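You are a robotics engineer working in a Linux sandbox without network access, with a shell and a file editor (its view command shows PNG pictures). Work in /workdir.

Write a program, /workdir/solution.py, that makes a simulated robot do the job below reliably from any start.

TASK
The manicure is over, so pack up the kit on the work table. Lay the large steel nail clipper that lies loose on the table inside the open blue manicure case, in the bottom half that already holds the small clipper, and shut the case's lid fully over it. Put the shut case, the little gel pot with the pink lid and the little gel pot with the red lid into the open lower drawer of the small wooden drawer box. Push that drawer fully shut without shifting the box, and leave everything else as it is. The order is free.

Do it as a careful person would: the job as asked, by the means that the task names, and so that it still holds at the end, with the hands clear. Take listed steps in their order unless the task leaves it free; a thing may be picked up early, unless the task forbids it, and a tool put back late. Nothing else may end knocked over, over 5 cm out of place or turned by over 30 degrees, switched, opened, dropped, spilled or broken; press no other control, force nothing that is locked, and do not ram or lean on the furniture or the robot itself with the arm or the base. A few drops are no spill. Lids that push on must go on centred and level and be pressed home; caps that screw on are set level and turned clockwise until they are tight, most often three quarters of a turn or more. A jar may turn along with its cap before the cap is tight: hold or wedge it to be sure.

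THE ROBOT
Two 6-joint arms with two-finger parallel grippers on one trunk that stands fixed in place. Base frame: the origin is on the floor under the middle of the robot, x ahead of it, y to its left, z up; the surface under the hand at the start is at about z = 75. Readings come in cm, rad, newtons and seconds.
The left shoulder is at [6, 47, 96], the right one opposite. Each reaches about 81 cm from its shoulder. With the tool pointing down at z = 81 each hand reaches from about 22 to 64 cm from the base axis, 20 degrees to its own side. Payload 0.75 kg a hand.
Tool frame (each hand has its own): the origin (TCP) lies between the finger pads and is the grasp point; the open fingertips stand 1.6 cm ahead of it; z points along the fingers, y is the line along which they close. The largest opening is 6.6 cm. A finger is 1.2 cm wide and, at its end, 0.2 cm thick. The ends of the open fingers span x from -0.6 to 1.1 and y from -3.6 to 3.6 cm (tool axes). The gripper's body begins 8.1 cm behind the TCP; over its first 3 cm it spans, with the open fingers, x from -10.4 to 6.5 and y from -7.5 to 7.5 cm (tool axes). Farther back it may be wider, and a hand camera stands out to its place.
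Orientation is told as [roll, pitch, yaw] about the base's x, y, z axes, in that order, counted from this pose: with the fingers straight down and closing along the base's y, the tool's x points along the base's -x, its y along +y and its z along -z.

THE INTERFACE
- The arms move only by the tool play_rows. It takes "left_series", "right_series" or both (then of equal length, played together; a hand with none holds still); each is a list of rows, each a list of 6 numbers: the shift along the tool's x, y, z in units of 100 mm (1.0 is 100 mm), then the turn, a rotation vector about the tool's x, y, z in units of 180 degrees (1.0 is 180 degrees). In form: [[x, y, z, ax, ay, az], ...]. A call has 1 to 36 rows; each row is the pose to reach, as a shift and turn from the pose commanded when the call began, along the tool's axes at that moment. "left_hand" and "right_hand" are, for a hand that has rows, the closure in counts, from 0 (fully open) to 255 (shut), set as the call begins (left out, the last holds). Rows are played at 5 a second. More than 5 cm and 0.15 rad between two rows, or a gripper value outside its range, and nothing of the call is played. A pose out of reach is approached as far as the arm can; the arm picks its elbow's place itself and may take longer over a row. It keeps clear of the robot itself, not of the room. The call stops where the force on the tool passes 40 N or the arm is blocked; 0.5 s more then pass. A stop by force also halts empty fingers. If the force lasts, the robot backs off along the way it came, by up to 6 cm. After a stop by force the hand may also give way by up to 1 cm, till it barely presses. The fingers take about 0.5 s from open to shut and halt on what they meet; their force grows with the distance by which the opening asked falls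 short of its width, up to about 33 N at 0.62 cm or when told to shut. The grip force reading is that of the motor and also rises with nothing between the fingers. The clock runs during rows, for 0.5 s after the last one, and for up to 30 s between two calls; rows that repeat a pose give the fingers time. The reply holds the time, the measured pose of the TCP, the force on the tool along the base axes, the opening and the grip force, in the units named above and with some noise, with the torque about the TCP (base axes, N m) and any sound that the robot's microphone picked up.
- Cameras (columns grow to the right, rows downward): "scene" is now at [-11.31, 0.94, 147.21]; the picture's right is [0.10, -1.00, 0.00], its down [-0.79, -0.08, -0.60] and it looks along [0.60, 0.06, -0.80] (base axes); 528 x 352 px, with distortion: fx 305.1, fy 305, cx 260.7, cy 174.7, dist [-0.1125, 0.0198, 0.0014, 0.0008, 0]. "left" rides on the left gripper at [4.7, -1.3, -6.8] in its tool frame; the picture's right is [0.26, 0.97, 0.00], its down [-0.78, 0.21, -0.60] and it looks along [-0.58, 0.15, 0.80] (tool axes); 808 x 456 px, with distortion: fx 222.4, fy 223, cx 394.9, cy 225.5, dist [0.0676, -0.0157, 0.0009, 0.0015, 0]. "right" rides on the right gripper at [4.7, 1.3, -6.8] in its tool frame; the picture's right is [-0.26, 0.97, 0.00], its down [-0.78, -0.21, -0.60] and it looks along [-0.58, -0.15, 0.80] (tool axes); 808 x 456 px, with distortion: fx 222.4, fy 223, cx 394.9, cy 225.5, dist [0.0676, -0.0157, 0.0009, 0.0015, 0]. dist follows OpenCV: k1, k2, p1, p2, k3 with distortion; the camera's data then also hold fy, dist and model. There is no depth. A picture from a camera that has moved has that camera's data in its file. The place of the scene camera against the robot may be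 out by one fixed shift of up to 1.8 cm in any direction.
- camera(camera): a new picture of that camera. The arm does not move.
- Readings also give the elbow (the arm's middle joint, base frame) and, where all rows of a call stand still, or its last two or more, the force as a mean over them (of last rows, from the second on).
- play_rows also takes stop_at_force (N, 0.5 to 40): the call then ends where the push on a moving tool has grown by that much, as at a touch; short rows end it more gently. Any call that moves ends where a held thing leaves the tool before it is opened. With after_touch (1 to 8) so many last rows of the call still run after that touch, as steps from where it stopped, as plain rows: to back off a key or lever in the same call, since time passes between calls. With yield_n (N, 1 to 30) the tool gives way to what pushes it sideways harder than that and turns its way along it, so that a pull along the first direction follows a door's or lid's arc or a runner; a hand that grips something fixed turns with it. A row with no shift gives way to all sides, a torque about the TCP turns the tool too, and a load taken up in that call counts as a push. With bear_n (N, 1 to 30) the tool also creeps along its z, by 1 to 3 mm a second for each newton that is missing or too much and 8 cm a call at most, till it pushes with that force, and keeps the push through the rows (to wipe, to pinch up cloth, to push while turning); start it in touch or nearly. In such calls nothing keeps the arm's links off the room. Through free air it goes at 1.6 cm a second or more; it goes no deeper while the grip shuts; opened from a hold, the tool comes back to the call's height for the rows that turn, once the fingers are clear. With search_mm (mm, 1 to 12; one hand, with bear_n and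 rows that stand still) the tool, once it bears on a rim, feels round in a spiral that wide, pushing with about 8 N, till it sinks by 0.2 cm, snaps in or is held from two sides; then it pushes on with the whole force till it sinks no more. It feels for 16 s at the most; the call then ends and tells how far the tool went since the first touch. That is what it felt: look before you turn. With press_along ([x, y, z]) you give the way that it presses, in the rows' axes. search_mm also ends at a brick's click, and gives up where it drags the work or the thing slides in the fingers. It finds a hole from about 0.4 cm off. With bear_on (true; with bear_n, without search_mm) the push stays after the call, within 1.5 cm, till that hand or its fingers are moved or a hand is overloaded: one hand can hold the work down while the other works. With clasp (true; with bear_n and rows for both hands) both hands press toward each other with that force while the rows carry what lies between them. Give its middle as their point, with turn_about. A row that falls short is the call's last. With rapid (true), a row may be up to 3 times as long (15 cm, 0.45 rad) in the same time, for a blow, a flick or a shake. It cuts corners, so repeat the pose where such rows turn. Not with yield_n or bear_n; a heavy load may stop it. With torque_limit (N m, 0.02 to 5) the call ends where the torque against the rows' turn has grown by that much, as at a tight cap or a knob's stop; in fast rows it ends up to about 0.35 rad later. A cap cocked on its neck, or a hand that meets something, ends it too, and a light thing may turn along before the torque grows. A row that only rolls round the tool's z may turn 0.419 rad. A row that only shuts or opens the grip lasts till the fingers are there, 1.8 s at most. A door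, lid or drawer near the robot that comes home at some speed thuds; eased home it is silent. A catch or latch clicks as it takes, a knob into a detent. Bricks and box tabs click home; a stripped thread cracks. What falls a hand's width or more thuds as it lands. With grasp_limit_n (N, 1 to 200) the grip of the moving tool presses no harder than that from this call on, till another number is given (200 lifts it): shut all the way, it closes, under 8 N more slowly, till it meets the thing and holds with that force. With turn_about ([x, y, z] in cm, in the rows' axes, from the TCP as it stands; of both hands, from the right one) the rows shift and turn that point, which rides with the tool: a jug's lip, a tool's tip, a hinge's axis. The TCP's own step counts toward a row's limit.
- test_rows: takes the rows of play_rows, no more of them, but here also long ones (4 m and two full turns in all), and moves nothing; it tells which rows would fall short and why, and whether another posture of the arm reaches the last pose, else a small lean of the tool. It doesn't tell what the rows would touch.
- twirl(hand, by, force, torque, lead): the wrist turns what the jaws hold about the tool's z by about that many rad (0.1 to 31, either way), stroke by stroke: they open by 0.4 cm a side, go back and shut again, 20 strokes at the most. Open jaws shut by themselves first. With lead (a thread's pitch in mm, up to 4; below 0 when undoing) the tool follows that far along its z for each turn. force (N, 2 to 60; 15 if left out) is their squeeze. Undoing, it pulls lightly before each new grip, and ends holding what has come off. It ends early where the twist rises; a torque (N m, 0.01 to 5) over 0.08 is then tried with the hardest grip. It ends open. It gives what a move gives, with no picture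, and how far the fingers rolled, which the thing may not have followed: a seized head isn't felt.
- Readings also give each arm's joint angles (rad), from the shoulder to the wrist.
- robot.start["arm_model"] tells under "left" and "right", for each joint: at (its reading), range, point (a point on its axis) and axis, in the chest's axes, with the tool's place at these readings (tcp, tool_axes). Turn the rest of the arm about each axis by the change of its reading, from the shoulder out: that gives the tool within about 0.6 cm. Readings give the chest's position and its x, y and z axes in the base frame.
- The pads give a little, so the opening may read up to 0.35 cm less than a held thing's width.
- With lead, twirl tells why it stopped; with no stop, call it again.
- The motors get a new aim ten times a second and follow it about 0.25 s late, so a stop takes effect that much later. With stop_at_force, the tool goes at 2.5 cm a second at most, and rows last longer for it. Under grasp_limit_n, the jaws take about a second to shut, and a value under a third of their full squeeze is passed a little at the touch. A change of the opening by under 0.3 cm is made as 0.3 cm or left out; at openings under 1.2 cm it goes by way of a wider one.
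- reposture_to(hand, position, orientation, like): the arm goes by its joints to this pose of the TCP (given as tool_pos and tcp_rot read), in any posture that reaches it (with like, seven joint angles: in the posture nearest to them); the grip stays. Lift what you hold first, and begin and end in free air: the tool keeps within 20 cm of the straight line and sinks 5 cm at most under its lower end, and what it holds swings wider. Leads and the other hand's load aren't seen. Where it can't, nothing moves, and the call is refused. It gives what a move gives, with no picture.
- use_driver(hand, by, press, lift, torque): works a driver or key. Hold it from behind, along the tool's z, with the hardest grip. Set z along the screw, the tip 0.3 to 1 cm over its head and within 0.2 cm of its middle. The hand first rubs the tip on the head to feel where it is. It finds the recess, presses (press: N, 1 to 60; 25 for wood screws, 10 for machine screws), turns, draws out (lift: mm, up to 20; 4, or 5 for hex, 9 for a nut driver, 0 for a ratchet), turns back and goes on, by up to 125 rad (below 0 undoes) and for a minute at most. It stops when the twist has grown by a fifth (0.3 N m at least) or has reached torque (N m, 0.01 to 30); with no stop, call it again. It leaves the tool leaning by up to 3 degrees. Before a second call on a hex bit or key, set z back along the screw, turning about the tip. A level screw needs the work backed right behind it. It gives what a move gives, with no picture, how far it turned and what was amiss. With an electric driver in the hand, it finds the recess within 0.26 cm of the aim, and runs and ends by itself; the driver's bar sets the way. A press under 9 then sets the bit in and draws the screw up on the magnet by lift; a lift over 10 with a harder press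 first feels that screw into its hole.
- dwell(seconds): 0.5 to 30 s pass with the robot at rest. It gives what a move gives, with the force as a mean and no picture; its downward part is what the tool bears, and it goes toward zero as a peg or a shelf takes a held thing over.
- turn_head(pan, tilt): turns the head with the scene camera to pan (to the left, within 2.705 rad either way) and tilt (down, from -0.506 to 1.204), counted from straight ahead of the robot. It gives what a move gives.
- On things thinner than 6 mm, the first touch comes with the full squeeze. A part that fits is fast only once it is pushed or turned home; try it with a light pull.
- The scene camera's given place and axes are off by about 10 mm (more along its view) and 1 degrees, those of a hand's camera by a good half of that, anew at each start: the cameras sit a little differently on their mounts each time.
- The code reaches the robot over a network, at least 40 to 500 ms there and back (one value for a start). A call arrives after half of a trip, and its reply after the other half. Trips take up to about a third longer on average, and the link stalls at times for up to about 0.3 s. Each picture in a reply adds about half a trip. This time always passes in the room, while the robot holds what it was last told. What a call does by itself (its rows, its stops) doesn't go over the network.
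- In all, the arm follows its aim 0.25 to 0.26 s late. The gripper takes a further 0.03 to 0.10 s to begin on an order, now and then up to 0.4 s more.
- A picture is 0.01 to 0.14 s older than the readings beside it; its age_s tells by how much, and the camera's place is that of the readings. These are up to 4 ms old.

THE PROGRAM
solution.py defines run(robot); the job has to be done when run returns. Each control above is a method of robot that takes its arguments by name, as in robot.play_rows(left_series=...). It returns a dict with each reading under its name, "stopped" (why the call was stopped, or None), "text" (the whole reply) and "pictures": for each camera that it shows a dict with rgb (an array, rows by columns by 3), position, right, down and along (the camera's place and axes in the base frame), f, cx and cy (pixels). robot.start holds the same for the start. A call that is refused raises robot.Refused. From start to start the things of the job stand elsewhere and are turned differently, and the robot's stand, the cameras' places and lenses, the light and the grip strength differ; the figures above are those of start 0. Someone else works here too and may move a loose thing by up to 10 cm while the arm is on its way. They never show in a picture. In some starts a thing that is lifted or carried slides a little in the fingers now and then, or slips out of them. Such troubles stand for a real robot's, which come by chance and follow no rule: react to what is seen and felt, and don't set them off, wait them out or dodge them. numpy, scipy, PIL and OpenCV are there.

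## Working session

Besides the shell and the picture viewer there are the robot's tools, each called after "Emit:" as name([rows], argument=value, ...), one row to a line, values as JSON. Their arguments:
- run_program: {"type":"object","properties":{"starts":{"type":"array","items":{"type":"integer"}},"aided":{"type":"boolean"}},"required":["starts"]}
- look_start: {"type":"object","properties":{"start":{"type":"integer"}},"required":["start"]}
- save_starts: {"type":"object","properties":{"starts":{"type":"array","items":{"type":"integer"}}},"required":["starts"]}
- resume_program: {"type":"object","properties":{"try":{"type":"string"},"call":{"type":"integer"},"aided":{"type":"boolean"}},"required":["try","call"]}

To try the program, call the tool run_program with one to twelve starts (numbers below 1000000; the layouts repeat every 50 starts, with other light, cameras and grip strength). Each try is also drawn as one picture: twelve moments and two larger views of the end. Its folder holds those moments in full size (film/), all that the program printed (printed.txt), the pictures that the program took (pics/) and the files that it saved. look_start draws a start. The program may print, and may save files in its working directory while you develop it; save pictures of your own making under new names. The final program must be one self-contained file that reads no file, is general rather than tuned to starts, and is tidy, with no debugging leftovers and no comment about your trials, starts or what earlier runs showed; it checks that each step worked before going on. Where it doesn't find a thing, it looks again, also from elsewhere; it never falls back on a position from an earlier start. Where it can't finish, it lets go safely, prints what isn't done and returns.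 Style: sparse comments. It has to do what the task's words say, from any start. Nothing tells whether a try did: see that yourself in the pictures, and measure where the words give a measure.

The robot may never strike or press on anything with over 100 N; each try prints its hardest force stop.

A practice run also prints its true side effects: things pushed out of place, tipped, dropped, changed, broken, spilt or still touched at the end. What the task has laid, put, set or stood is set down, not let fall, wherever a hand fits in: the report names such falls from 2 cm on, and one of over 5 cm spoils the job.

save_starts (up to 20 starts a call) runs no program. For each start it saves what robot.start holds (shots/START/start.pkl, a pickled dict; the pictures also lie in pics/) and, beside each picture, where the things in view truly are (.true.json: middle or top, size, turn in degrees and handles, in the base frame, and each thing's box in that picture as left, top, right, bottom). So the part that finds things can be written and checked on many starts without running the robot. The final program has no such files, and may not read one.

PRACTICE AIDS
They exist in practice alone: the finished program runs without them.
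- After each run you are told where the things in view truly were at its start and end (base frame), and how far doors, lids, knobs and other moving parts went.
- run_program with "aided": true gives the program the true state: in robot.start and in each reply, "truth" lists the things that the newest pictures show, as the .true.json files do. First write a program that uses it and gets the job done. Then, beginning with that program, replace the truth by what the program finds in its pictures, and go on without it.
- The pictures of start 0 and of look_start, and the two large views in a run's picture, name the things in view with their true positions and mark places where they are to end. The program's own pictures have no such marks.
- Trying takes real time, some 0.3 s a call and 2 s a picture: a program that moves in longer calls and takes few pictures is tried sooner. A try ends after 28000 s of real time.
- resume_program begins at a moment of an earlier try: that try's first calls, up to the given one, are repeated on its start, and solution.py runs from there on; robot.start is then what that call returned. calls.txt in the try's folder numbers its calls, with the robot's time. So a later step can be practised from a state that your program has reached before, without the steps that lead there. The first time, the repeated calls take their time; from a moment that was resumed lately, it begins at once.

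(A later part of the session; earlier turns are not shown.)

Emit:
run_program(starts=[28,33,35,36,37,38,40,42], aided=true)

```text
start 28: the program ran to its end; ended at 239 s after 133 calls; force stops 0; side effects: red gel tipped; red gel was dropped, not set down; picture: runs/021_start28/film.png
truly, at the start (base frame, cm): large nail clipper middle [37.9, -31.9, 75.1], turned 69.0 degrees; manicure case middle [35.6, 0.4, 75.7], turned 127.0 degrees; blue manicure case lid middle [32.3, -2.1, 79.1], turned to 92.3 degrees (shut 0.0, open 180.0); inside of the drawer box lower drawer top [39.8, 20.0, 76.6], turned -90.0 degrees; pink gel pot middle [32.0, 42.0, 76.0], turned -90.0 degrees; drawer box lower drawer middle [39.5, 20.0, 77.8], slid to 14.0 (shut 0.0, open 14.5); lid middle [49.5, 42.5, 79.8], turned -70.0 degrees; body butter jar middle [49.5, 42.5, 77.5], turned -70.0 degrees; silver ring middle [42.1, 43.1, 75.2], turned -90.0 degrees; gold ring middle [41.0, 45.7, 75.2], turned -90.0 degrees; pink gel pot lid middle [32.0, 42.0, 76.9], turned -90.0 degrees; drawer box upper drawer middle [53.5, 20.0, 84.4], slid to 0.0 (shut 0.0, open 14.5); blue set small nail clipper lever middle [35.1, -1.2, 75.8], turned to -0.0 degrees (shut 0.0, open 174.0); blue set small clipper elastic middle [35.4, -1.6, 75.7], slid to 0.24 (shut 0.0, open 0.6); blue set small nail clipper jaw middle [35.2, -1.3, 75.7], turned to -0.0 degrees (shut 0.0, open 2.0); small nail clipper middle [35.5, -1.7, 75.5], turned 127.0 degrees
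truly, at the end (base frame, cm): blue manicure case lid middle [41.1, 15.1, 78.4], turned to 1.0 degrees (shut 0.0, open 180.0); inside of the drawer box lower drawer top [39.8, 20.0, 76.6], turned -90.0 degrees; pink gel pot middle [36.7, 23.7, 77.6], turned -120.0 degrees; red gel pot middle [29.5, 32.0, 76.9], turned -90.0 degrees; drawer box lower drawer middle [39.5, 20.0, 77.8], slid to 14.0 (shut 0.0, open 14.5); red gel pot lid middle [28.7, 32.0, 76.9], turned -90.0 degrees; pink gel pot lid middle [36.7, 23.7, 78.5], turned -120.0 degrees; silver ring middle [42.1, 43.1, 75.2], turned -90.0 degrees; gold ring middle [41.0, 45.7, 75.2], turned -90.0 degrees; gel brush middle [42.3, -40.0, 75.4], turned -86.0 degrees; lid middle [49.5, 42.5, 79.8], turned -70.0 degrees; dial middle [51.0, -40.0, 79.8], turned to 0.0 degrees (shut 0.0, open 355.0); practice nail on a white stand middle [35.0, -58.0, 76.6], turned -90.0 degrees; night light switch middle [28.6, -65.0, 81.4], turned to -10.0 degrees (shut -10.0, open 10.0); body butter jar middle [49.5, 42.5, 77.5], turned -70.0 degrees; kitchen timer middle [51.0, -40.0, 76.7], turned -90.0 degrees
truly, parts that move: blue manicure case lid turns from 0 (shut) to 180 (open) degrees: 92.3 at the start, 0.6 to 94.7 on the way, 1 at the end; drawer box lower drawer slides from 0 (shut) to 145 (open) mm: 140 at the start, 140 to 140 on the way, 140 at the end; drawer box upper drawer slides from 0 (shut) to 145 (open) mm: 0 at the start, 0 to 0 on the way, 0 at the end; blue set small nail clipper lever turns from 0 (shut) to 174 (open) degrees: -0 at the start, -0 to -0 on the way, -0 at the end; blue set small clipper elastic slides from 0 (shut) to 6 (open) mm: 2.4 at the start, 2.4 to 2.4 on the way, 2.4 at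 the end; blue set small nail clipper jaw turns from 0 (shut) to 2 (open) degrees: -0 at the start, -0 to -0 on the way, -0 at the end; blue set spare elastic slides from 0 (shut) to 6 (open) mm: -0 at the start, -0 to -0 on the way, -0 at the end; blue set large clipper elastic slides from 0 (shut) to 6 (open) mm: -0 at the start, -0 to 2 on the way, 1.3 at the end
Trying again: the left arm was stopped: stopped in row 20 (left hand): the held thing left the tool; the commanded pose is now the measured one.
Not done: putting the pots into the drawer, shutting the drawer (a gel pot is not to be found within the left hand's reach).

start 33: the program ran to its end; ended at 329 s after 171 calls; force stops 0; side effects: none; picture: runs/021_start33/film.png
truly, at the start (base frame, cm): large nail clipper middle [37.6, -40.1, 75.1], turned -38.0 degrees; manicure case middle [37.4, -27.0, 75.7], turned 28.0 degrees; blue manicure case lid middle [35.4, -23.3, 79.1], turned to 92.3 degrees (shut 0.0, open 180.0); inside of the drawer box lower drawer top [49.8, 10.0, 76.6], turned -90.0 degrees; pink gel pot middle [42.0, 32.0, 76.0], turned -90.0 degrees; red gel pot middle [32.0, 30.0, 76.0], turned -90.0 degrees; drawer box lower drawer middle [49.5, 10.0, 77.8], slid to 14.0 (shut 0.0, open 14.5); blue set small nail clipper lever middle [35.9, -26.3, 75.8], turned to -0.0 degrees (shut 0.0, open 174.0); blue set small nail clipper jaw middle [35.8, -26.3, 75.7], turned to -0.0 degrees (shut 0.0, open 2.0); blue set small clipper elastic middle [35.5, -26.5, 75.7], slid to 0.24 (shut 0.0, open 0.6); small nail clipper middle [35.3, -26.6, 75.5], turned 28.0 degrees; blue set spare elastic middle [36.1, -27.7, 75.5], slid to -0.0 (shut 0.0, open 0.6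); blue case clasp button middle [38.8, -29.8, 76.2], slid to -0.0 (shut 0.0, open 0.2); blue set large clipper elastic middle [36.7, -28.9, 75.6], slid to -0.0 (shut 0.0, open 0.6); blue set large nail clipper lever middle [38.1, -40.5, 75.4], turned to -0.0 degrees (shut 0.0, open 174.0); blue set large nail clipper jaw middle [38.0, -40.4, 75.3], turned to -0.0 degrees (shut 0.0, open 2.0)
truly, at the end (base frame, cm): drawer box lower drawer middle [63.5, 10.0, 77.8], slid to 0.0 (shut 0.0, open 14.5); gold ring middle [51.0, 35.7, 75.2], turned -90.0 degrees; gel brush middle [52.3, -50.1, 75.4], turned -86.0 degrees; silver ring middle [52.1, 33.1, 75.2], turned -90.0 degrees; lid middle [59.5, 32.5, 79.8], turned -70.0 degrees; soak bowl middle [57.5, 46.5, 78.4], turned -90.0 degrees; dial middle [61.0, -50.0, 79.8], turned to 0.0 degrees (shut 0.0, open 355.0); practice nail on a white stand middle [45.0, -68.0, 76.6], turned -90.0 degrees; body butter jar middle [59.5, 32.5, 77.5], turned -70.0 degrees; blue gel pot lid middle [61.5, -39.9, 76.9], turned -76.0 degrees; night light switch middle [38.5, -75.0, 81.4], turned to -10.0 degrees (shut -10.0, open 10.0); kitchen timer middle [61.0, -50.0, 76.7], turned -90.0 degrees; blue gel pot middle [61.5, -39.9, 76.0], turned -76.0 degrees; night light middle [38.2, -75.0, 77.3], turned -90.0 degrees; practice nail on a black stand middle [45.0, -73.0, 76.6], turned -90.0 degrees; trinket dish middle [56.0, -66.5, 76.2], turned -90.0 degrees
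truly, parts that move: blue manicure case lid turns from 0 (shut) to 180 (open) degrees: 92.3 at the start, -0 to 95.9 on the way, 1 at the end; drawer box lower drawer slides from 0 (shut) to 145 (open) mm: 140 at the start, -0 to 140 on the way, 0 at the end; blue set small nail clipper lever turns from 0 (shut) to 174 (open) degrees: -0 at the start, -0 to -0 on the way, -0 at the end; blue set small nail clipper jaw turns from 0 (shut) to 2 (open) degrees: -0 at the start, -0 to -0 on the way, -0 at the end; blue set small clipper elastic slides from 0 (shut) to 6 (open) mm: 2.4 at the start, 2.4 to 2.4 on the way, 2.4 at the end; blue set spare elastic slides from 0 (shut) to 6 (open) mm: -0 at the start, -0 to -0 on the way, -0 at the end; blue case clasp button slides from 0 (shut) to 2 (open) mm: -0 at the start, -0 to -0 on the way, -0 at the end; blue set large clipper elastic slides from 0 (shut) to 6 (open) mm: -0 at the start, -0 to 2.1 on the way, 2 at the end

start 35: the program ran to its end; ended at 324 s after 183 calls; force stops 0; side effects: none; picture: runs/021_start35/film.png
truly, at the start (base frame, cm): manicure case middle [49.9, -9.9, 75.7], turned 169.0 degrees; blue manicure case lid middle [49.1, -14.0, 79.1], turned to 92.3 degrees (shut 0.0, open 180.0); inside of the drawer box lower drawer top [44.8, 20.0, 76.6], turned -90.0 degrees; pink gel pot middle [37.0, 42.0, 76.0], turned -90.0 degrees; red gel pot middle [27.0, 40.0, 76.0], turned -90.0 degrees; drawer box lower drawer middle [44.5, 20.0, 77.8], slid to 14.0 (shut 0.0, open 14.5); pink gel pot lid middle [37.0, 42.0, 76.9], turned -90.0 degrees; lid middle [54.5, 42.5, 79.8], turned -70.0 degrees; drawer box upper drawer middle [58.5, 20.0, 84.4], slid to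 0.0 (shut 0.0, open 14.5); silver ring middle [47.1, 43.1, 75.2], turned -90.0 degrees; red gel pot lid middle [27.0, 40.0, 76.9], turned -90.0 degrees; body butter jar middle [54.5, 42.5, 77.5], turned -70.0 degrees; gold ring middle [46.0, 45.7, 75.2], turned -90.0 degrees; blue case clasp button middle [50.5, -6.8, 76.2], slid to -0.0 (shut 0.0, open 0.2); blue set small nail clipper lever middle [50.6, -11.4, 75.8], turned to -0.0 degrees (shut 0.0, open 174.0); blue set small nail clipper jaw middle [50.7, -11.4, 75.7], turned to -0.0 degrees (shut 0.0, open 2.0)
truly, at the end (base frame, cm): drawer box lower drawer middle [58.5, 20.0, 77.8], slid to 0.0 (shut 0.0, open 14.5); gold ring middle [46.0, 45.7, 75.2], turned -90.0 degrees; gel brush middle [47.3, -40.0, 75.4], turned -86.0 degrees; silver ring middle [47.1, 43.1, 75.2], turned -90.0 degrees; night light switch middle [33.6, -65.0, 81.4], turned to -10.0 degrees (shut -10.0, open 10.0); practice nail on a white stand middle [40.0, -58.0, 76.6], turned -90.0 degrees; lid middle [54.5, 42.5, 79.8], turned -70.0 degrees; night light middle [33.2, -65.0, 77.3], turned -90.0 degrees; dial middle [56.0, -40.0, 79.8], turned to 0.0 degrees (shut 0.0, open 355.0); practice nail on a black stand middle [40.0, -63.0, 76.6], turned -90.0 degrees; body butter jar middle [54.5, 42.5, 77.5], turned -70.0 degrees; kitchen timer middle [56.0, -40.0, 76.7], turned -90.0 degrees; trinket dish middle [51.0, -56.5, 76.2], turned -90.0 degrees; lid middle [51.0, -70.0, 96.0], turned -90.0 degrees; soak bowl middle [52.5, 56.5, 78.4], turned -90.0 degrees; brush pot middle [59.5, -48.5, 79.9], turned -90.0 degrees
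truly, parts that move: blue manicure case lid turns from 0 (shut) to 180 (open) degrees: 92.3 at the start, -0 to 92.8 on the way, 1 at the end; drawer box lower drawer slides from 0 (shut) to 145 (open) mm: 140 at the start, 0 to 140 on the way, 0 at the end; drawer box upper drawer slides from 0 (shut) to 145 (open) mm: 0 at the start, 0 to 0 on the way, 0 at the end; blue case clasp button slides from 0 (shut) to 2 (open) mm: -0 at the start, -0 to -0 on the way, -0 at the end; blue set small nail clipper lever turns from 0 (shut) to 174 (open) degrees: -0 at the start, -0 to -0 on the way, -0 at the end; blue set small nail clipper jaw turns from 0 (shut) to 2 (open) degrees: -0 at the start, -0 to -0 on the way, -0 at the end; blue set large clipper elastic slides from 0 (shut) to 6 (open) mm: -0 at the start, -0 to 2.1 on the way, 2 at the end; blue set small clipper elastic slides from 0 (shut) to 6 (open) mm: 2.4 at the start, 2.4 to 2.4 on the way, 2.4 at the end

start 36: the program ran to its end; ended at 336 s after 169 calls; force stops 0; side effects: none; picture: runs/021_start36/film.png
truly, at the start (base frame, cm): large nail clipper middle [41.7, -43.0, 75.1], turned 99.0 degrees; manicure case middle [46.8, -16.7, 75.7], turned -9.0 degrees; blue manicure case lid middle [47.5, -12.6, 79.1], turned to 92.3 degrees (shut 0.0, open 180.0); inside of the drawer box lower drawer top [44.8, 15.0, 76.6], turned -90.0 degrees; pink gel pot middle [37.0, 37.0, 76.0], turned -90.0 degrees; red gel pot middle [27.0, 35.0, 76.0], turned -90.0 degrees; drawer box lower drawer middle [44.5, 15.0, 77.8], slid to 14.0 (shut 0.0, open 14.5); drawer box upper drawer middle [58.5, 15.0, 84.4], slid to 0.0 (shut 0.0, open 14.5); blue set small clipper elastic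 middle [45.6, -15.2, 75.7], slid to 0.24 (shut 0.0, open 0.6); pink gel pot lid middle [37.0, 37.0, 76.9], turned -90.0 degrees; blue set small nail clipper lever middle [46.0, -15.2, 75.8], turned to -0.0 degrees (shut 0.0, open 174.0); blue set small nail clipper jaw middle [45.9, -15.2, 75.7], turned to -0.0 degrees (shut 0.0, open 2.0); blue set spare elastic middle [45.4, -16.5, 75.5], slid to -0.0 (shut 0.0, open 0.6); blue set large clipper elastic middle [45.1, -17.8, 75.6], slid to -0.0 (shut 0.0, open 0.6); red gel pot lid middle [27.0, 35.0, 76.9], turned -90.0 degrees; blue case clasp button middle [46.3, -19.8, 76.2], slid to -0.0 (shut 0.0, open 0.2)
truly, at the end (base frame, cm): drawer box lower drawer middle [58.5, 15.0, 77.8], slid to 0.02 (shut 0.0, open 14.5); gold ring middle [46.0, 40.7, 75.2], turned -90.0 degrees; gel brush middle [47.3, -45.1, 75.4], turned -86.0 degrees; silver ring middle [47.1, 38.1, 75.2], turned -90.0 degrees; lid middle [54.5, 37.5, 79.8], turned -70.0 degrees; dial middle [56.0, -45.0, 79.8], turned to 0.0 degrees (shut 0.0, open 355.0); practice nail on a white stand middle [40.0, -63.0, 76.6], turned -90.0 degrees; night light switch middle [33.6, -70.0, 81.4], turned to -10.0 degrees (shut -10.0, open 10.0); body butter jar middle [54.5, 37.5, 77.5], turned -70.0 degrees; soak bowl middle [52.5, 51.5, 78.4], turned -90.0 degrees; kitchen timer middle [56.0, -45.0, 76.7], turned -90.0 degrees; blue gel pot lid middle [56.5, -34.9, 76.9], turned -76.0 degrees; night light middle [33.2, -70.0, 77.3], turned -90.0 degrees; blue gel pot middle [56.5, -34.9, 76.0], turned -76.0 degrees; practice nail on a black stand middle [40.0, -68.0, 76.6], turned -90.0 degrees; trinket dish middle [51.0, -61.5, 76.2], turned -90.0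 degrees
truly, parts that move: blue manicure case lid turns from 0 (shut) to 180 (open) degrees: 92.3 at the start, -0 to 93.2 on the way, 1 at the end; drawer box lower drawer slides from 0 (shut) to 145 (open) mm: 140 at the start, 0.2 to 140 on the way, 0.2 at the end; drawer box upper drawer slides from 0 (shut) to 145 (open) mm: 0 at the start, 0 to 0 on the way, 0 at the end; blue set small clipper elastic slides from 0 (shut) to 6 (open) mm: 2.4 at the start, 2.4 to 2.4 on the way, 2.4 at the end; blue set small nail clipper lever turns from 0 (shut) to 174 (open) degrees: -0 at the start, -0 to -0 on the way, -0 at the end; blue set small nail clipper jaw turns from 0 (shut) to 2 (open) degrees: -0 at the start, -0 to -0 on the way, -0 at the end; blue set spare elastic slides from 0 (shut) to 6 (open) mm: -0 at the start, -0 to -0 on the way, -0 at the end; blue set large clipper elastic slides from 0 (shut) to 6 (open) mm: -0 at the start, -0 to 2 on the way, 2 at the end

start 37: the program ran to its end; ended at 268 s after 170 calls; force stops 0; side effects: none; picture: runs/021_start37/film.png
truly, at the start (base frame, cm): large nail clipper middle [44.1, -14.9, 75.1], turned 38.0 degrees; manicure case middle [40.8, -4.8, 75.7], turned 43.0 degrees; blue manicure case lid middle [38.0, -1.7, 79.1], turned to 92.3 degrees (shut 0.0, open 180.0); inside of the drawer box lower drawer top [49.8, 15.0, 76.6], turned -90.0 degrees; pink gel pot middle [42.0, 37.0, 76.0], turned -90.0 degrees; red gel pot middle [32.0, 35.0, 76.0], turned -90.0 degrees; drawer box lower drawer middle [49.5, 15.0, 77.8], slid to 14.0 (shut 0.0, open 14.5); blue set pusher elastic middle [37.9, -1.9, 81.0], slid to -0.0 (shut 0.0, open 0.6); blue set ear pick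 elastic middle [37.9, -2.0, 79.9], slid to -0.0 (shut 0.0, open 0.6); blue set tweezers elastic middle [38.0, -2.0, 78.8], slid to -0.0 (shut 0.0, open 0.6); blue case clasp button middle [43.0, -7.2, 76.2], slid to -0.0 (shut 0.0, open 0.2); blue set file elastic middle [38.1, -2.2, 77.5], slid to -0.0 (shut 0.0, open 0.6); blue set large clipper elastic middle [40.7, -6.8, 75.6], slid to -0.0 (shut 0.0, open 0.6); blue set spare elastic middle [39.7, -5.8, 75.5], slid to -0.0 (shut 0.0, open 0.6); blue set small nail clipper lever middle [39.2, -4.5, 75.8], turned to -0.0 degrees (shut 0.0, open 174.0); blue set small clipper elastic middle [38.9, -4.8, 75.7], slid to 0.24 (shut 0.0, open 0.6)
truly, at the end (base frame, cm): drawer box lower drawer middle [63.5, 15.0, 77.8], slid to 0.0 (shut 0.0, open 14.5); gold ring middle [51.0, 40.7, 75.2], turned -90.0 degrees; gel brush middle [52.3, -45.1, 75.4], turned -86.0 degrees; silver ring middle [52.1, 38.1, 75.2], turned -90.0 degrees; night light switch middle [38.6, -70.0, 81.4], turned to -10.0 degrees (shut -10.0, open 10.0); practice nail on a white stand middle [45.0, -63.0, 76.6], turned -90.0 degrees; night light middle [38.2, -70.0, 77.3], turned -90.0 degrees; lid middle [59.5, 37.5, 79.8], turned -70.0 degrees; dial middle [61.0, -45.0, 79.8], turned to 0.0 degrees (shut 0.0, open 355.0); body butter jar middle [59.5, 37.5, 77.5], turned -70.0 degrees; practice nail on a black stand middle [45.0, -68.0, 76.6], turned -90.0 degrees; soak bowl middle [57.5, 51.5, 78.4], turned -90.0 degrees; kitchen timer middle [61.0, -45.0, 76.7], turned -90.0 degrees; blue gel pot lid middle [61.5, -34.9, 76.9], turned -76.0 degrees; blue gel pot middle [61.5, -34.9, 76.0], turned -76.0 degrees; trinket dish middle [56.0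, -61.5, 76.2], turned -90.0 degrees
truly, parts that move: blue manicure case lid turns from 0 (shut) to 180 (open) degrees: 92.3 at the start, -0 to 93.6 on the way, 1 at the end; drawer box lower drawer slides from 0 (shut) to 145 (open) mm: 140 at the start, -0 to 140 on the way, 0 at the end; blue set pusher elastic slides from 0 (shut) to 6 (open) mm: -0 at the start, -0 to -0 on the way, -0 at the end; blue set ear pick elastic slides from 0 (shut) to 6 (open) mm: -0 at the start, -0 to -0 on the way, -0 at the end; blue set tweezers elastic slides from 0 (shut) to 6 (open) mm: -0 at the start, -0 to -0 on the way, -0 at the end; blue case clasp button slides from 0 (shut) to 2 (open) mm: -0 at the start, -0 to -0 on the way, -0 at the end; blue set file elastic slides from 0 (shut) to 6 (open) mm: -0 at the start, -0 to -0 on the way, -0 at the end; blue set large clipper elastic slides from 0 (shut) to 6 (open) mm: -0 at the start, -0 to 2.1 on the way, 2 at the end

start 38: the program ran to its end; ended at 297 s after 171 calls; force stops 0; side effects: none; picture: runs/021_start38/film.png
truly, at the start (base frame, cm): large nail clipper middle [49.2, -25.6, 75.1], turned 102.0 degrees; manicure case middle [38.6, -14.4, 75.7], turned -92.0 degrees; blue manicure case lid middle [42.7, -14.5, 79.1], turned to 92.3 degrees (shut 0.0, open 180.0); inside of the drawer box lower drawer top [44.8, 10.0, 76.6], turned -90.0 degrees; pink gel pot middle [37.0, 32.0, 76.0], turned -90.0 degrees; red gel pot middle [27.0, 30.0, 76.0], turned -90.0 degrees; drawer box lower drawer middle [44.5, 10.0, 77.8], slid to 14.0 (shut 0.0, open 14.5); blue set pusher elastic middle [42.7, -14.3, 81.0], slid to -0.0 (shut 0.0, open 0.6); blue set ear pick elastic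 middle [42.6, -14.3, 79.9], slid to -0.0 (shut 0.0, open 0.6); blue set tweezers elastic middle [42.5, -14.3, 78.8], slid to -0.0 (shut 0.0, open 0.6); blue set file elastic middle [42.4, -14.3, 77.5], slid to -0.0 (shut 0.0, open 0.6); blue set small nail clipper lever middle [39.9, -13.4, 75.8], turned to -0.0 degrees (shut 0.0, open 174.0); blue case clasp button middle [35.4, -14.2, 76.2], slid to -0.0 (shut 0.0, open 0.2); blue set small nail clipper jaw middle [39.9, -13.3, 75.7], turned to -0.0 degrees (shut 0.0, open 2.0); blue set small clipper elastic middle [40.0, -13.0, 75.7], slid to 0.24 (shut 0.0, open 0.6); blue set large clipper elastic middle [37.2, -12.9, 75.6], slid to -0.0 (shut 0.0, open 0.6)
truly, at the end (base frame, cm): drawer box lower drawer middle [58.5, 10.0, 77.8], slid to 0.0 (shut 0.0, open 14.5); gold ring middle [46.0, 35.7, 75.2], turned -90.0 degrees; silver ring middle [47.1, 33.1, 75.2], turned -90.0 degrees; gel brush middle [47.3, -50.0, 75.4], turned -86.0 degrees; lid middle [54.5, 32.5, 79.8], turned -70.0 degrees; soak bowl middle [52.5, 46.5, 78.4], turned -90.0 degrees; dial middle [56.0, -50.0, 79.8], turned to 0.0 degrees (shut 0.0, open 355.0); body butter jar middle [54.5, 32.5, 77.5], turned -70.0 degrees; blue gel pot lid middle [56.5, -39.9, 76.9], turned -76.0 degrees; kitchen timer middle [56.0, -50.0, 76.7], turned -90.0 degrees; blue gel pot middle [56.5, -39.9, 76.0], turned -76.0 degrees; practice nail on a white stand middle [40.0, -68.0, 76.6], turned -90.0 degrees; night light switch middle [33.6, -75.0, 81.4], turned to -10.0 degrees (shut -10.0, open 10.0); brush pot middle [59.5, -58.5, 79.9], turned -90.0 degrees; night light middle [33.2, -75.0, 77.3], turned -90.0 degrees; kettle switch middle [63.8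, -46.7, 78.8], turned to 0.0 degrees (shut 0.0, open 14.0)
truly, parts that move: blue manicure case lid turns from 0 (shut) to 180 (open) degrees: 92.3 at the start, -0 to 92.9 on the way, 1 at the end; drawer box lower drawer slides from 0 (shut) to 145 (open) mm: 140 at the start, -0 to 140 on the way, 0 at the end; blue set pusher elastic slides from 0 (shut) to 6 (open) mm: -0 at the start, -0 to -0 on the way, -0 at the end; blue set ear pick elastic slides from 0 (shut) to 6 (open) mm: -0 at the start, -0 to -0 on the way, -0 at the end; blue set tweezers elastic slides from 0 (shut) to 6 (open) mm: -0 at the start, -0 to -0 on the way, -0 at the end; blue set file elastic slides from 0 (shut) to 6 (open) mm: -0 at the start, -0 to -0 on the way, -0 at the end; blue set small nail clipper lever turns from 0 (shut) to 174 (open) degrees: -0 at the start, -0 to -0 on the way, -0 at the end; blue case clasp button slides from 0 (shut) to 2 (open) mm: -0 at the start, -0 to -0 on the way, -0 at the end

start 40: the program ran to its end; ended at 280 s after 154 calls; force stops 0; side effects: none; picture: runs/021_start40/film.png
truly, at the start (base frame, cm): manicure case middle [37.8, -8.5, 75.7], turned -60.0 degrees; blue manicure case lid middle [41.4, -6.4, 79.1], turned to 92.3 degrees (shut 0.0, open 180.0); inside of the drawer box lower drawer top [49.8, 15.0, 76.6], turned -90.0 degrees; pink gel pot middle [42.0, 37.0, 76.0], turned -90.0 degrees; red gel pot middle [32.0, 35.0, 76.0], turned -90.0 degrees; drawer box lower drawer middle [49.5, 15.0, 77.8], slid to 14.0 (shut 0.0, open 14.5); blue set ear pick elastic middle [41.2, -6.3, 79.9], slid to -0.0 (shut 0.0, open 0.6); blue set tweezers elastic middle [41.1, -6.3, 78.8], slid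 to -0.0 (shut 0.0, open 0.6); red gel pot lid middle [32.0, 35.0, 76.9], turned -90.0 degrees; blue case clasp button middle [35.0, -10.1, 76.2], slid to -0.0 (shut 0.0, open 0.2); blue set file elastic middle [41.0, -6.4, 77.5], slid to -0.0 (shut 0.0, open 0.6); blue set large clipper elastic middle [35.9, -7.9, 75.6], slid to -0.0 (shut 0.0, open 0.6); blue set small nail clipper lever middle [38.4, -6.9, 75.8], turned to -0.0 degrees (shut 0.0, open 174.0); blue set spare elastic middle [37.1, -7.2, 75.5], slid to -0.0 (shut 0.0, open 0.6); blue set small nail clipper jaw middle [38.4, -6.9, 75.7], turned to -0.0 degrees (shut 0.0, open 2.0); blue set small clipper elastic middle [38.2, -6.6, 75.7], slid to 0.24 (shut 0.0, open 0.6)
truly, at the end (base frame, cm): drawer box lower drawer middle [63.5, 15.0, 77.8], slid to 0.0 (shut 0.0, open 14.5); gold ring middle [51.0, 40.7, 75.2], turned -90.0 degrees; gel brush middle [52.3, -45.1, 75.4], turned -86.0 degrees; silver ring middle [52.1, 38.1, 75.2], turned -90.0 degrees; practice nail on a white stand middle [45.0, -63.0, 76.6], turned -90.0 degrees; lid middle [59.5, 37.5, 79.8], turned -70.0 degrees; night light middle [38.2, -70.0, 77.3], turned -90.0 degrees; dial middle [61.0, -45.0, 79.8], turned to 0.0 degrees (shut 0.0, open 355.0); body butter jar middle [59.5, 37.5, 77.5], turned -70.0 degrees; soak bowl middle [57.5, 51.5, 78.4], turned -90.0 degrees; practice nail on a black stand middle [45.0, -68.0, 76.6], turned -90.0 degrees; kitchen timer middle [61.0, -45.0, 76.7], turned -90.0 degrees; blue gel pot lid middle [61.5, -34.9, 76.9], turned -76.0 degrees; blue gel pot middle [61.5, -34.9, 76.0], turned -76.0 degrees; trinket dish middle [56.0, -61.5, 76.2], turned -90.0 degrees; brush pot middle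 [64.5, -53.5, 79.9], turned -90.0 degrees
truly, parts that move: blue manicure case lid turns from 0 (shut) to 180 (open) degrees: 92.3 at the start, -0 to 94.5 on the way, 1 at the end; drawer box lower drawer slides from 0 (shut) to 145 (open) mm: 140 at the start, -0 to 140 on the way, 0 at the end; blue set ear pick elastic slides from 0 (shut) to 6 (open) mm: -0 at the start, -0 to -0 on the way, -0 at the end; blue set tweezers elastic slides from 0 (shut) to 6 (open) mm: -0 at the start, -0 to -0 on the way, -0 at the end; blue case clasp button slides from 0 (shut) to 2 (open) mm: -0 at the start, -0 to -0 on the way, -0 at the end; blue set file elastic slides from 0 (shut) to 6 (open) mm: -0 at the start, -0 to -0 on the way, -0 at the end; blue set large clipper elastic slides from 0 (shut) to 6 (open) mm: -0 at the start, -0 to 2.1 on the way, 1.4 at the end; blue set small nail clipper lever turns from 0 (shut) to 174 (open) degrees: -0 at the start, -0 to -0 on the way, -0 at the end

start 42: the program ran to its end; ended at 305 s after 183 calls; force stops 0; side effects: none; picture: runs/021_start42/film.png
truly, at the start (base frame, cm): large nail clipper middle [41.9, -39.0, 75.1], turned -95.0 degrees; manicure case middle [48.2, -20.0, 75.7], turned 55.0 degrees; blue manicure case lid middle [44.7, -17.6, 79.1], turned to 92.3 degrees (shut 0.0, open 180.0); inside of the drawer box lower drawer top [49.8, 15.0, 76.6], turned -90.0 degrees; pink gel pot middle [42.0, 37.0, 76.0], turned -90.0 degrees; red gel pot middle [32.0, 35.0, 76.0], turned -90.0 degrees; drawer box lower drawer middle [49.5, 15.0, 77.8], slid to 14.0 (shut 0.0, open 14.5); blue set large clipper elastic middle [48.5, -22.0, 75.6], slid to -0.0 (shut 0.0,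 open 0.6); red gel pot lid middle [32.0, 35.0, 76.9], turned -90.0 degrees; pink gel pot lid middle [42.0, 37.0, 76.9], turned -90.0 degrees; drawer box upper drawer middle [63.5, 15.0, 84.4], slid to 0.0 (shut 0.0, open 14.5); small drawer box middle [66.0, 15.0, 82.1], turned -90.0 degrees; blue set large nail clipper lever middle [41.8, -39.6, 75.4], turned to -0.0 degrees (shut 0.0, open 174.0); blue set large nail clipper jaw middle [41.9, -39.5, 75.3], turned to -0.0 degrees (shut 0.0, open 2.0); ear pick middle [64.5, -10.0, 75.1], turned -106.0 degrees; lid middle [59.5, 37.5, 79.8], turned -70.0 degrees
truly, at the end (base frame, cm): drawer box lower drawer middle [63.5, 15.0, 77.8], slid to 0.0 (shut 0.0, open 14.5); gold ring middle [51.0, 40.7, 75.2], turned -90.0 degrees; gel brush middle [52.3, -45.1, 75.4], turned -86.0 degrees; silver ring middle [52.1, 38.1, 75.2], turned -90.0 degrees; night light switch middle [38.6, -70.0, 81.4], turned to -10.0 degrees (shut -10.0, open 10.0); practice nail on a white stand middle [45.0, -63.0, 76.6], turned -90.0 degrees; night light middle [38.2, -70.0, 77.3], turned -90.0 degrees; lid middle [59.5, 37.5, 79.8], turned -70.0 degrees; dial middle [61.0, -45.0, 79.8], turned to 0.0 degrees (shut 0.0, open 355.0); body butter jar middle [59.5, 37.5, 77.5], turned -70.0 degrees; soak bowl middle [57.5, 51.5, 78.4], turned -90.0 degrees; practice nail on a black stand middle [45.0, -68.0, 76.6], turned -90.0 degrees; kitchen timer middle [61.0, -45.0, 76.7], turned -90.0 degrees; blue gel pot lid middle [61.5, -34.9, 76.9], turned -76.0 degrees; trinket dish middle [56.0, -61.5, 76.2], turned -90.0 degrees; blue gel pot middle [61.5, -34.9, 76.0], turned -76.0 degrees
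truly, parts that move: blue manicure case lid turns from 0 (shut) to 180 (open) degrees: 92.3 at the start, -0 to 93.7 on the way, 1 at the end; drawer box lower drawer slides from 0 (shut) to 145 (open) mm: 140 at the start, -0 to 140 on the way, 0 at the end; blue set large clipper elastic slides from 0 (shut) to 6 (open) mm: -0 at the start, -0 to 2 on the way, 1.3 at the end; drawer box upper drawer slides from 0 (shut) to 145 (open) mm: 0 at the start, 0 to 0 on the way, 0 at the end; blue set large nail clipper lever turns from 0 (shut) to 174 (open) degrees: -0 at the start, -0 to -0 on the way, -0 at the end; blue set large nail clipper jaw turns from 0 (shut) to 2 (open) degrees: -0 at the start, -0 to -0 on the way, -0 at the end; night light switch turns from -10 (shut) to 10 (open) degrees: -10 at the start, -10 to -10 on the way, -10 at the end; dial turns from 0 (shut) to 355 (open) degrees: 0 at the start, 0 to 0 on the way, 0 at the end
Trying again: the right arm was stopped: stopped in row 9 (right hand): the held thing left the tool; the commanded pose is now the measured one.
```

```bash
cd /workdir/dev; python3 rep.py 021; grep -n -A32 '^1\(0[6-9]\|1[0-9]\) ' ../runs/021_start28/out.txt | sed -n 1,75p | cut -c1-230
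```

```text
021_start28 clip@16 lid@50 press@53 take@63 set@69 pot@80 pot@101 [112:stopped in row 20 (left hand): the held thing left the tool; the comma] !!the left arm was stopped: stopped in row 20 (left hand): the held thing left the tool; the commanded pose is now the measured one letgo@112 pot@112 !!a gel pot is not to be found within the left hand's reach letgo@132
    low: case@37:None pot@118:None pot@132:None
    printed: Trying again: the left arm was stopped: stopped in row 20 (left hand): the held thing left the tool; the commanded pose is now the measured one. | Not done: putting the pots into the drawer, shutting the drawer (a gel pot is not to be found within the left hand's reach).
    end: out 14.0 box shift 0.0 0.0 manicure [-6.  -4.9] z77.2 t1 pink [-10.3   3.7] z77.6 t0 red [-17.5  12. ] z76.9 t90 lid 1.0 clip-case [ 75.7 -57.    6. ]
021_start33 clip@14 lid@45 press@48 hand@56 take@56 set@62 take@80 set@86 pot@100 pot@121 pot@142 front 2.39/0.76 front 0.02/0.75 letgo@170
    end: out -0.0 box shift 0.0 0.0 manicure [-6.7 -4.2] z77.1 t0 pink [-5.3  5.6] z77.6 t0 red [-10.    3.6] z77.6 t0 lid 1.0 clip-case [75.8 25.   8. ]
021_start35 clip@16 lid@51 press@54 hand@61 take@61 set@67 take@86 set@92 pot@106 pot@128 pot@150 front 3.54/0.77 front 1.66/0.77 front 0.00/0.80 letgo@182
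    end: out 0.0 box shift 0.0 0.0 manicure [-7.  -4.7] z77.1 t0 pink [-10.    3.3] z77.6 t0 red [-5.3  4.6] z77.6 t0 lid 1.0 clip-case [ 75.7 -12.    7. ]
021_start36 clip@16 lid@47 press@50 hand@58 take@58 set@65 take@83 set@89 pot@103 pot@125 pot@146 front 2.64/0.77 front 0.04/0.74 letgo@168
    end: out 0.02 box shift 0.0 0.0 manicure [-6.7 -4.6] z77.1 t0 pink [-10.1   3.5] z77.6 t0 red [-5.4  4.6] z77.6 t0 lid 1.0 clip-case [ 75.7 171.    6. ]
021_start37 clip@14 lid@47 press@50 hand@58 take@58 set@64 take@82 set@88 pot@103 pot@125 pot@146 front 2.56/0.78 front 0.02/0.79 letgo@169
    end: out -0.0 box shift 0.0 0.0 manicure [-6.7 -4.2] z77.1 t0 pink [-10.   4.] z77.6 t0 red [-5.2  4.9] z77.6 t0 lid 1.0 clip-case [75.7 42.   7. ]
021_start38 clip@16 lid@48 press@51 hand@59 take@59 set@66 take@84 set@90 pot@104 pot@126 pot@146 front 2.52/0.78 front 0.01/0.78 letgo@170
    low: drawer@138:0.42
    end: out -0.0 box shift 0.0 0.0 manicure [-6.7 -4.5] z77.1 t0 pink [-4.6  4.9] z77.6 t0 red [-9.7  3.6] z77.6 t0 lid 1.0 clip-case [75.8 93.   8. ]
021_start40 clip@18 lid@51 press@54 take@66 set@73 pot@86 pot@106 pot@128 front 1.83/0.79 front 0.02/0.76 letgo@153
    low: clipper@14:None
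    end: out -0.0 box shift 0.0 0.0 manicure [-6.8 -4.1] z77.1 t0 pink [-10.    4.1] z77.6 t0 red [-5.3  5. ] z77.6 t0 lid 1.0 clip-case [ 75.7 119.    5. ]
021_start42 clip@16 lid@48 press@51 hand@59 take@59 set@66 [68:stopped in row 9 (right hand): the held thing left the tool; the comma] !!the right arm was stopped: stopped in row 9 (right hand): the held thing left the tool; the commanded pose is now the measured one !!the right arm was stopped: stopped in row 9 (right hand): the held thing left the tool; the commanded pose is now the measured one letgo@68 hand@73 take@73 set@80 take@97 set@103 pot@117 pot@138 pot@159 front 2.45/0.79 front 0.02/0.78 letgo@182
    printed: Trying again: the right arm was stopped: stopped in row 9 (right hand): the held thing left the tool; the commanded pose is now the measured one.
    end: out -0.0 box shift 0.0 0.0 manicure [-6.7 -4. ] z77.1 t0 pink [-10.1   3.5] z77.6 t0 red [-5.2  4.9] z77.6 t0 lid 1.0 clip-case [  75.7 -126.     6. ]
204:106 play l 8 192.9 [22.49, 40.11, 82.05] [ 1 17  0] F [ 2 -2  6] op 6.57
205:107 camera left
206-  = sight_pot L[-2.16  1.64  0.28] Pot([21.83 40.06] s 0.96)
207:108 play l 5 194.6 [22.44, 40.04, 79.51] [ 1 17  0] F [ 2 -1  7] op 5.97
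208:109 play l 5 196.2 [22.49, 40.05, 76.97] [ 1 18  1] F [ 0 -1  7] op 5.97
209:110 play l 4 197.8 [22.5, 40.05, 76.95] [ 1 17  1] F [0 1 8] op 3.69
210-      T red gel pot [22.0, 40.0, 76.1] -90.0 0
211:111 play l 8 200.0 [22.67, 39.95, 85.55] [ 1 17  0] F [  0   0 -11] op 3.69
212-      T red gel pot [22.1, 39.9, 84.6] -90.0 1
213:112 play l 31 205.0 [31.93, 29.98, 85.76] [  2  21 -90] F [-2  2 -1] op 0.0 stopped in row 20 (left hand): the held thing left the tool; the commanded pose is now the measured one
214-      T red gel pot [29.5, 32.0, 76.9] -90.0 90
215-!! advance_pots Stopped('the left arm was stopped: stopped in row 20 (left hand): the held thing left the tool; the commanded pose is now the measured one')
216->> let_go .
217->> advance_pots .
218:113 play l 17 209.0 [38.83, 19.57, 94.22] [ 1 -3 -3] F [-10  10  -3] op 6.59
219:114 camera left
220-  = fit_drawer (Drawer([46.5  19.35] yaw -2.5 out 14.08 s 0.70), [-0.   -0.01  0.02])
221-  = fit_shut_case (Case([40.86 14.71] yaw -2.1 lid 0 fl 76.6 s 0.88), [ 0.01 -0.   -0.2 ])
222-  = count_pots L[-1.75  0.98  0.29] 1
223:115 play l 10 211.9 [28.31, 37.91, 98.79] [ 0 -2  0] F [10 -6  1] op 6.59
224:116 camera scene
225:117 play l 7 214.1 [29.87, 32.23, 87.62] [  2  -1 -31] F [3 0 6] op 6.59
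226:118 camera left
227-  = sight_pot L[-1.75  0.98  0.29] None
228:119 play l 9 216.9 [37.57, 19.05, 99.62] [  2 -15 -42] F [-8 10 -5] op 6.59
229-120 camera left
230-121 play l 8 219.4 [32.37, 32.73, 98.43] [  2  -1 -28] F [ 8 -5 -2] op 6.59
231-122 camera left
232-123 play l 12 222.7 [27.36, 5.15, 98.14] [  3 -16 -64] F [-5 13 -2] op 6.59
233-124 camera left
234-125 play l 15 226.6 [46.4, 35.58, 98.22] [  1  -1 -16] F [-14   3  -4] op 6.59
235-126 camera left
236-127 play l 11 229.7 [30.44, 15.91, 98.38] [  2  -1 -52] F [-7 11 -4] op 6.59
237-128 camera left
238-129 play l 10 232.6 [28.31, 38.02, 98.36] [ 1 -2  0] F [10 -6  1] op 6.59
239-130 camera scene
240-131 play l 12 235.8 [29.62, 32.74, 87.32] [-1 -2 54] F [-1  1  5] op 6.59
241-132 camera left
242-  = sight_pot L[-1.75  0.98  0.29] None
243-!! advance_pots Lost("a gel pot is not to be found within the left hand's reach")
244->> let_go .
245-133 play l 12 239.0 [28.65, 38.06, 98.33] [ 1 -2  0] F [ 1 -3 -9] op 6.59
```

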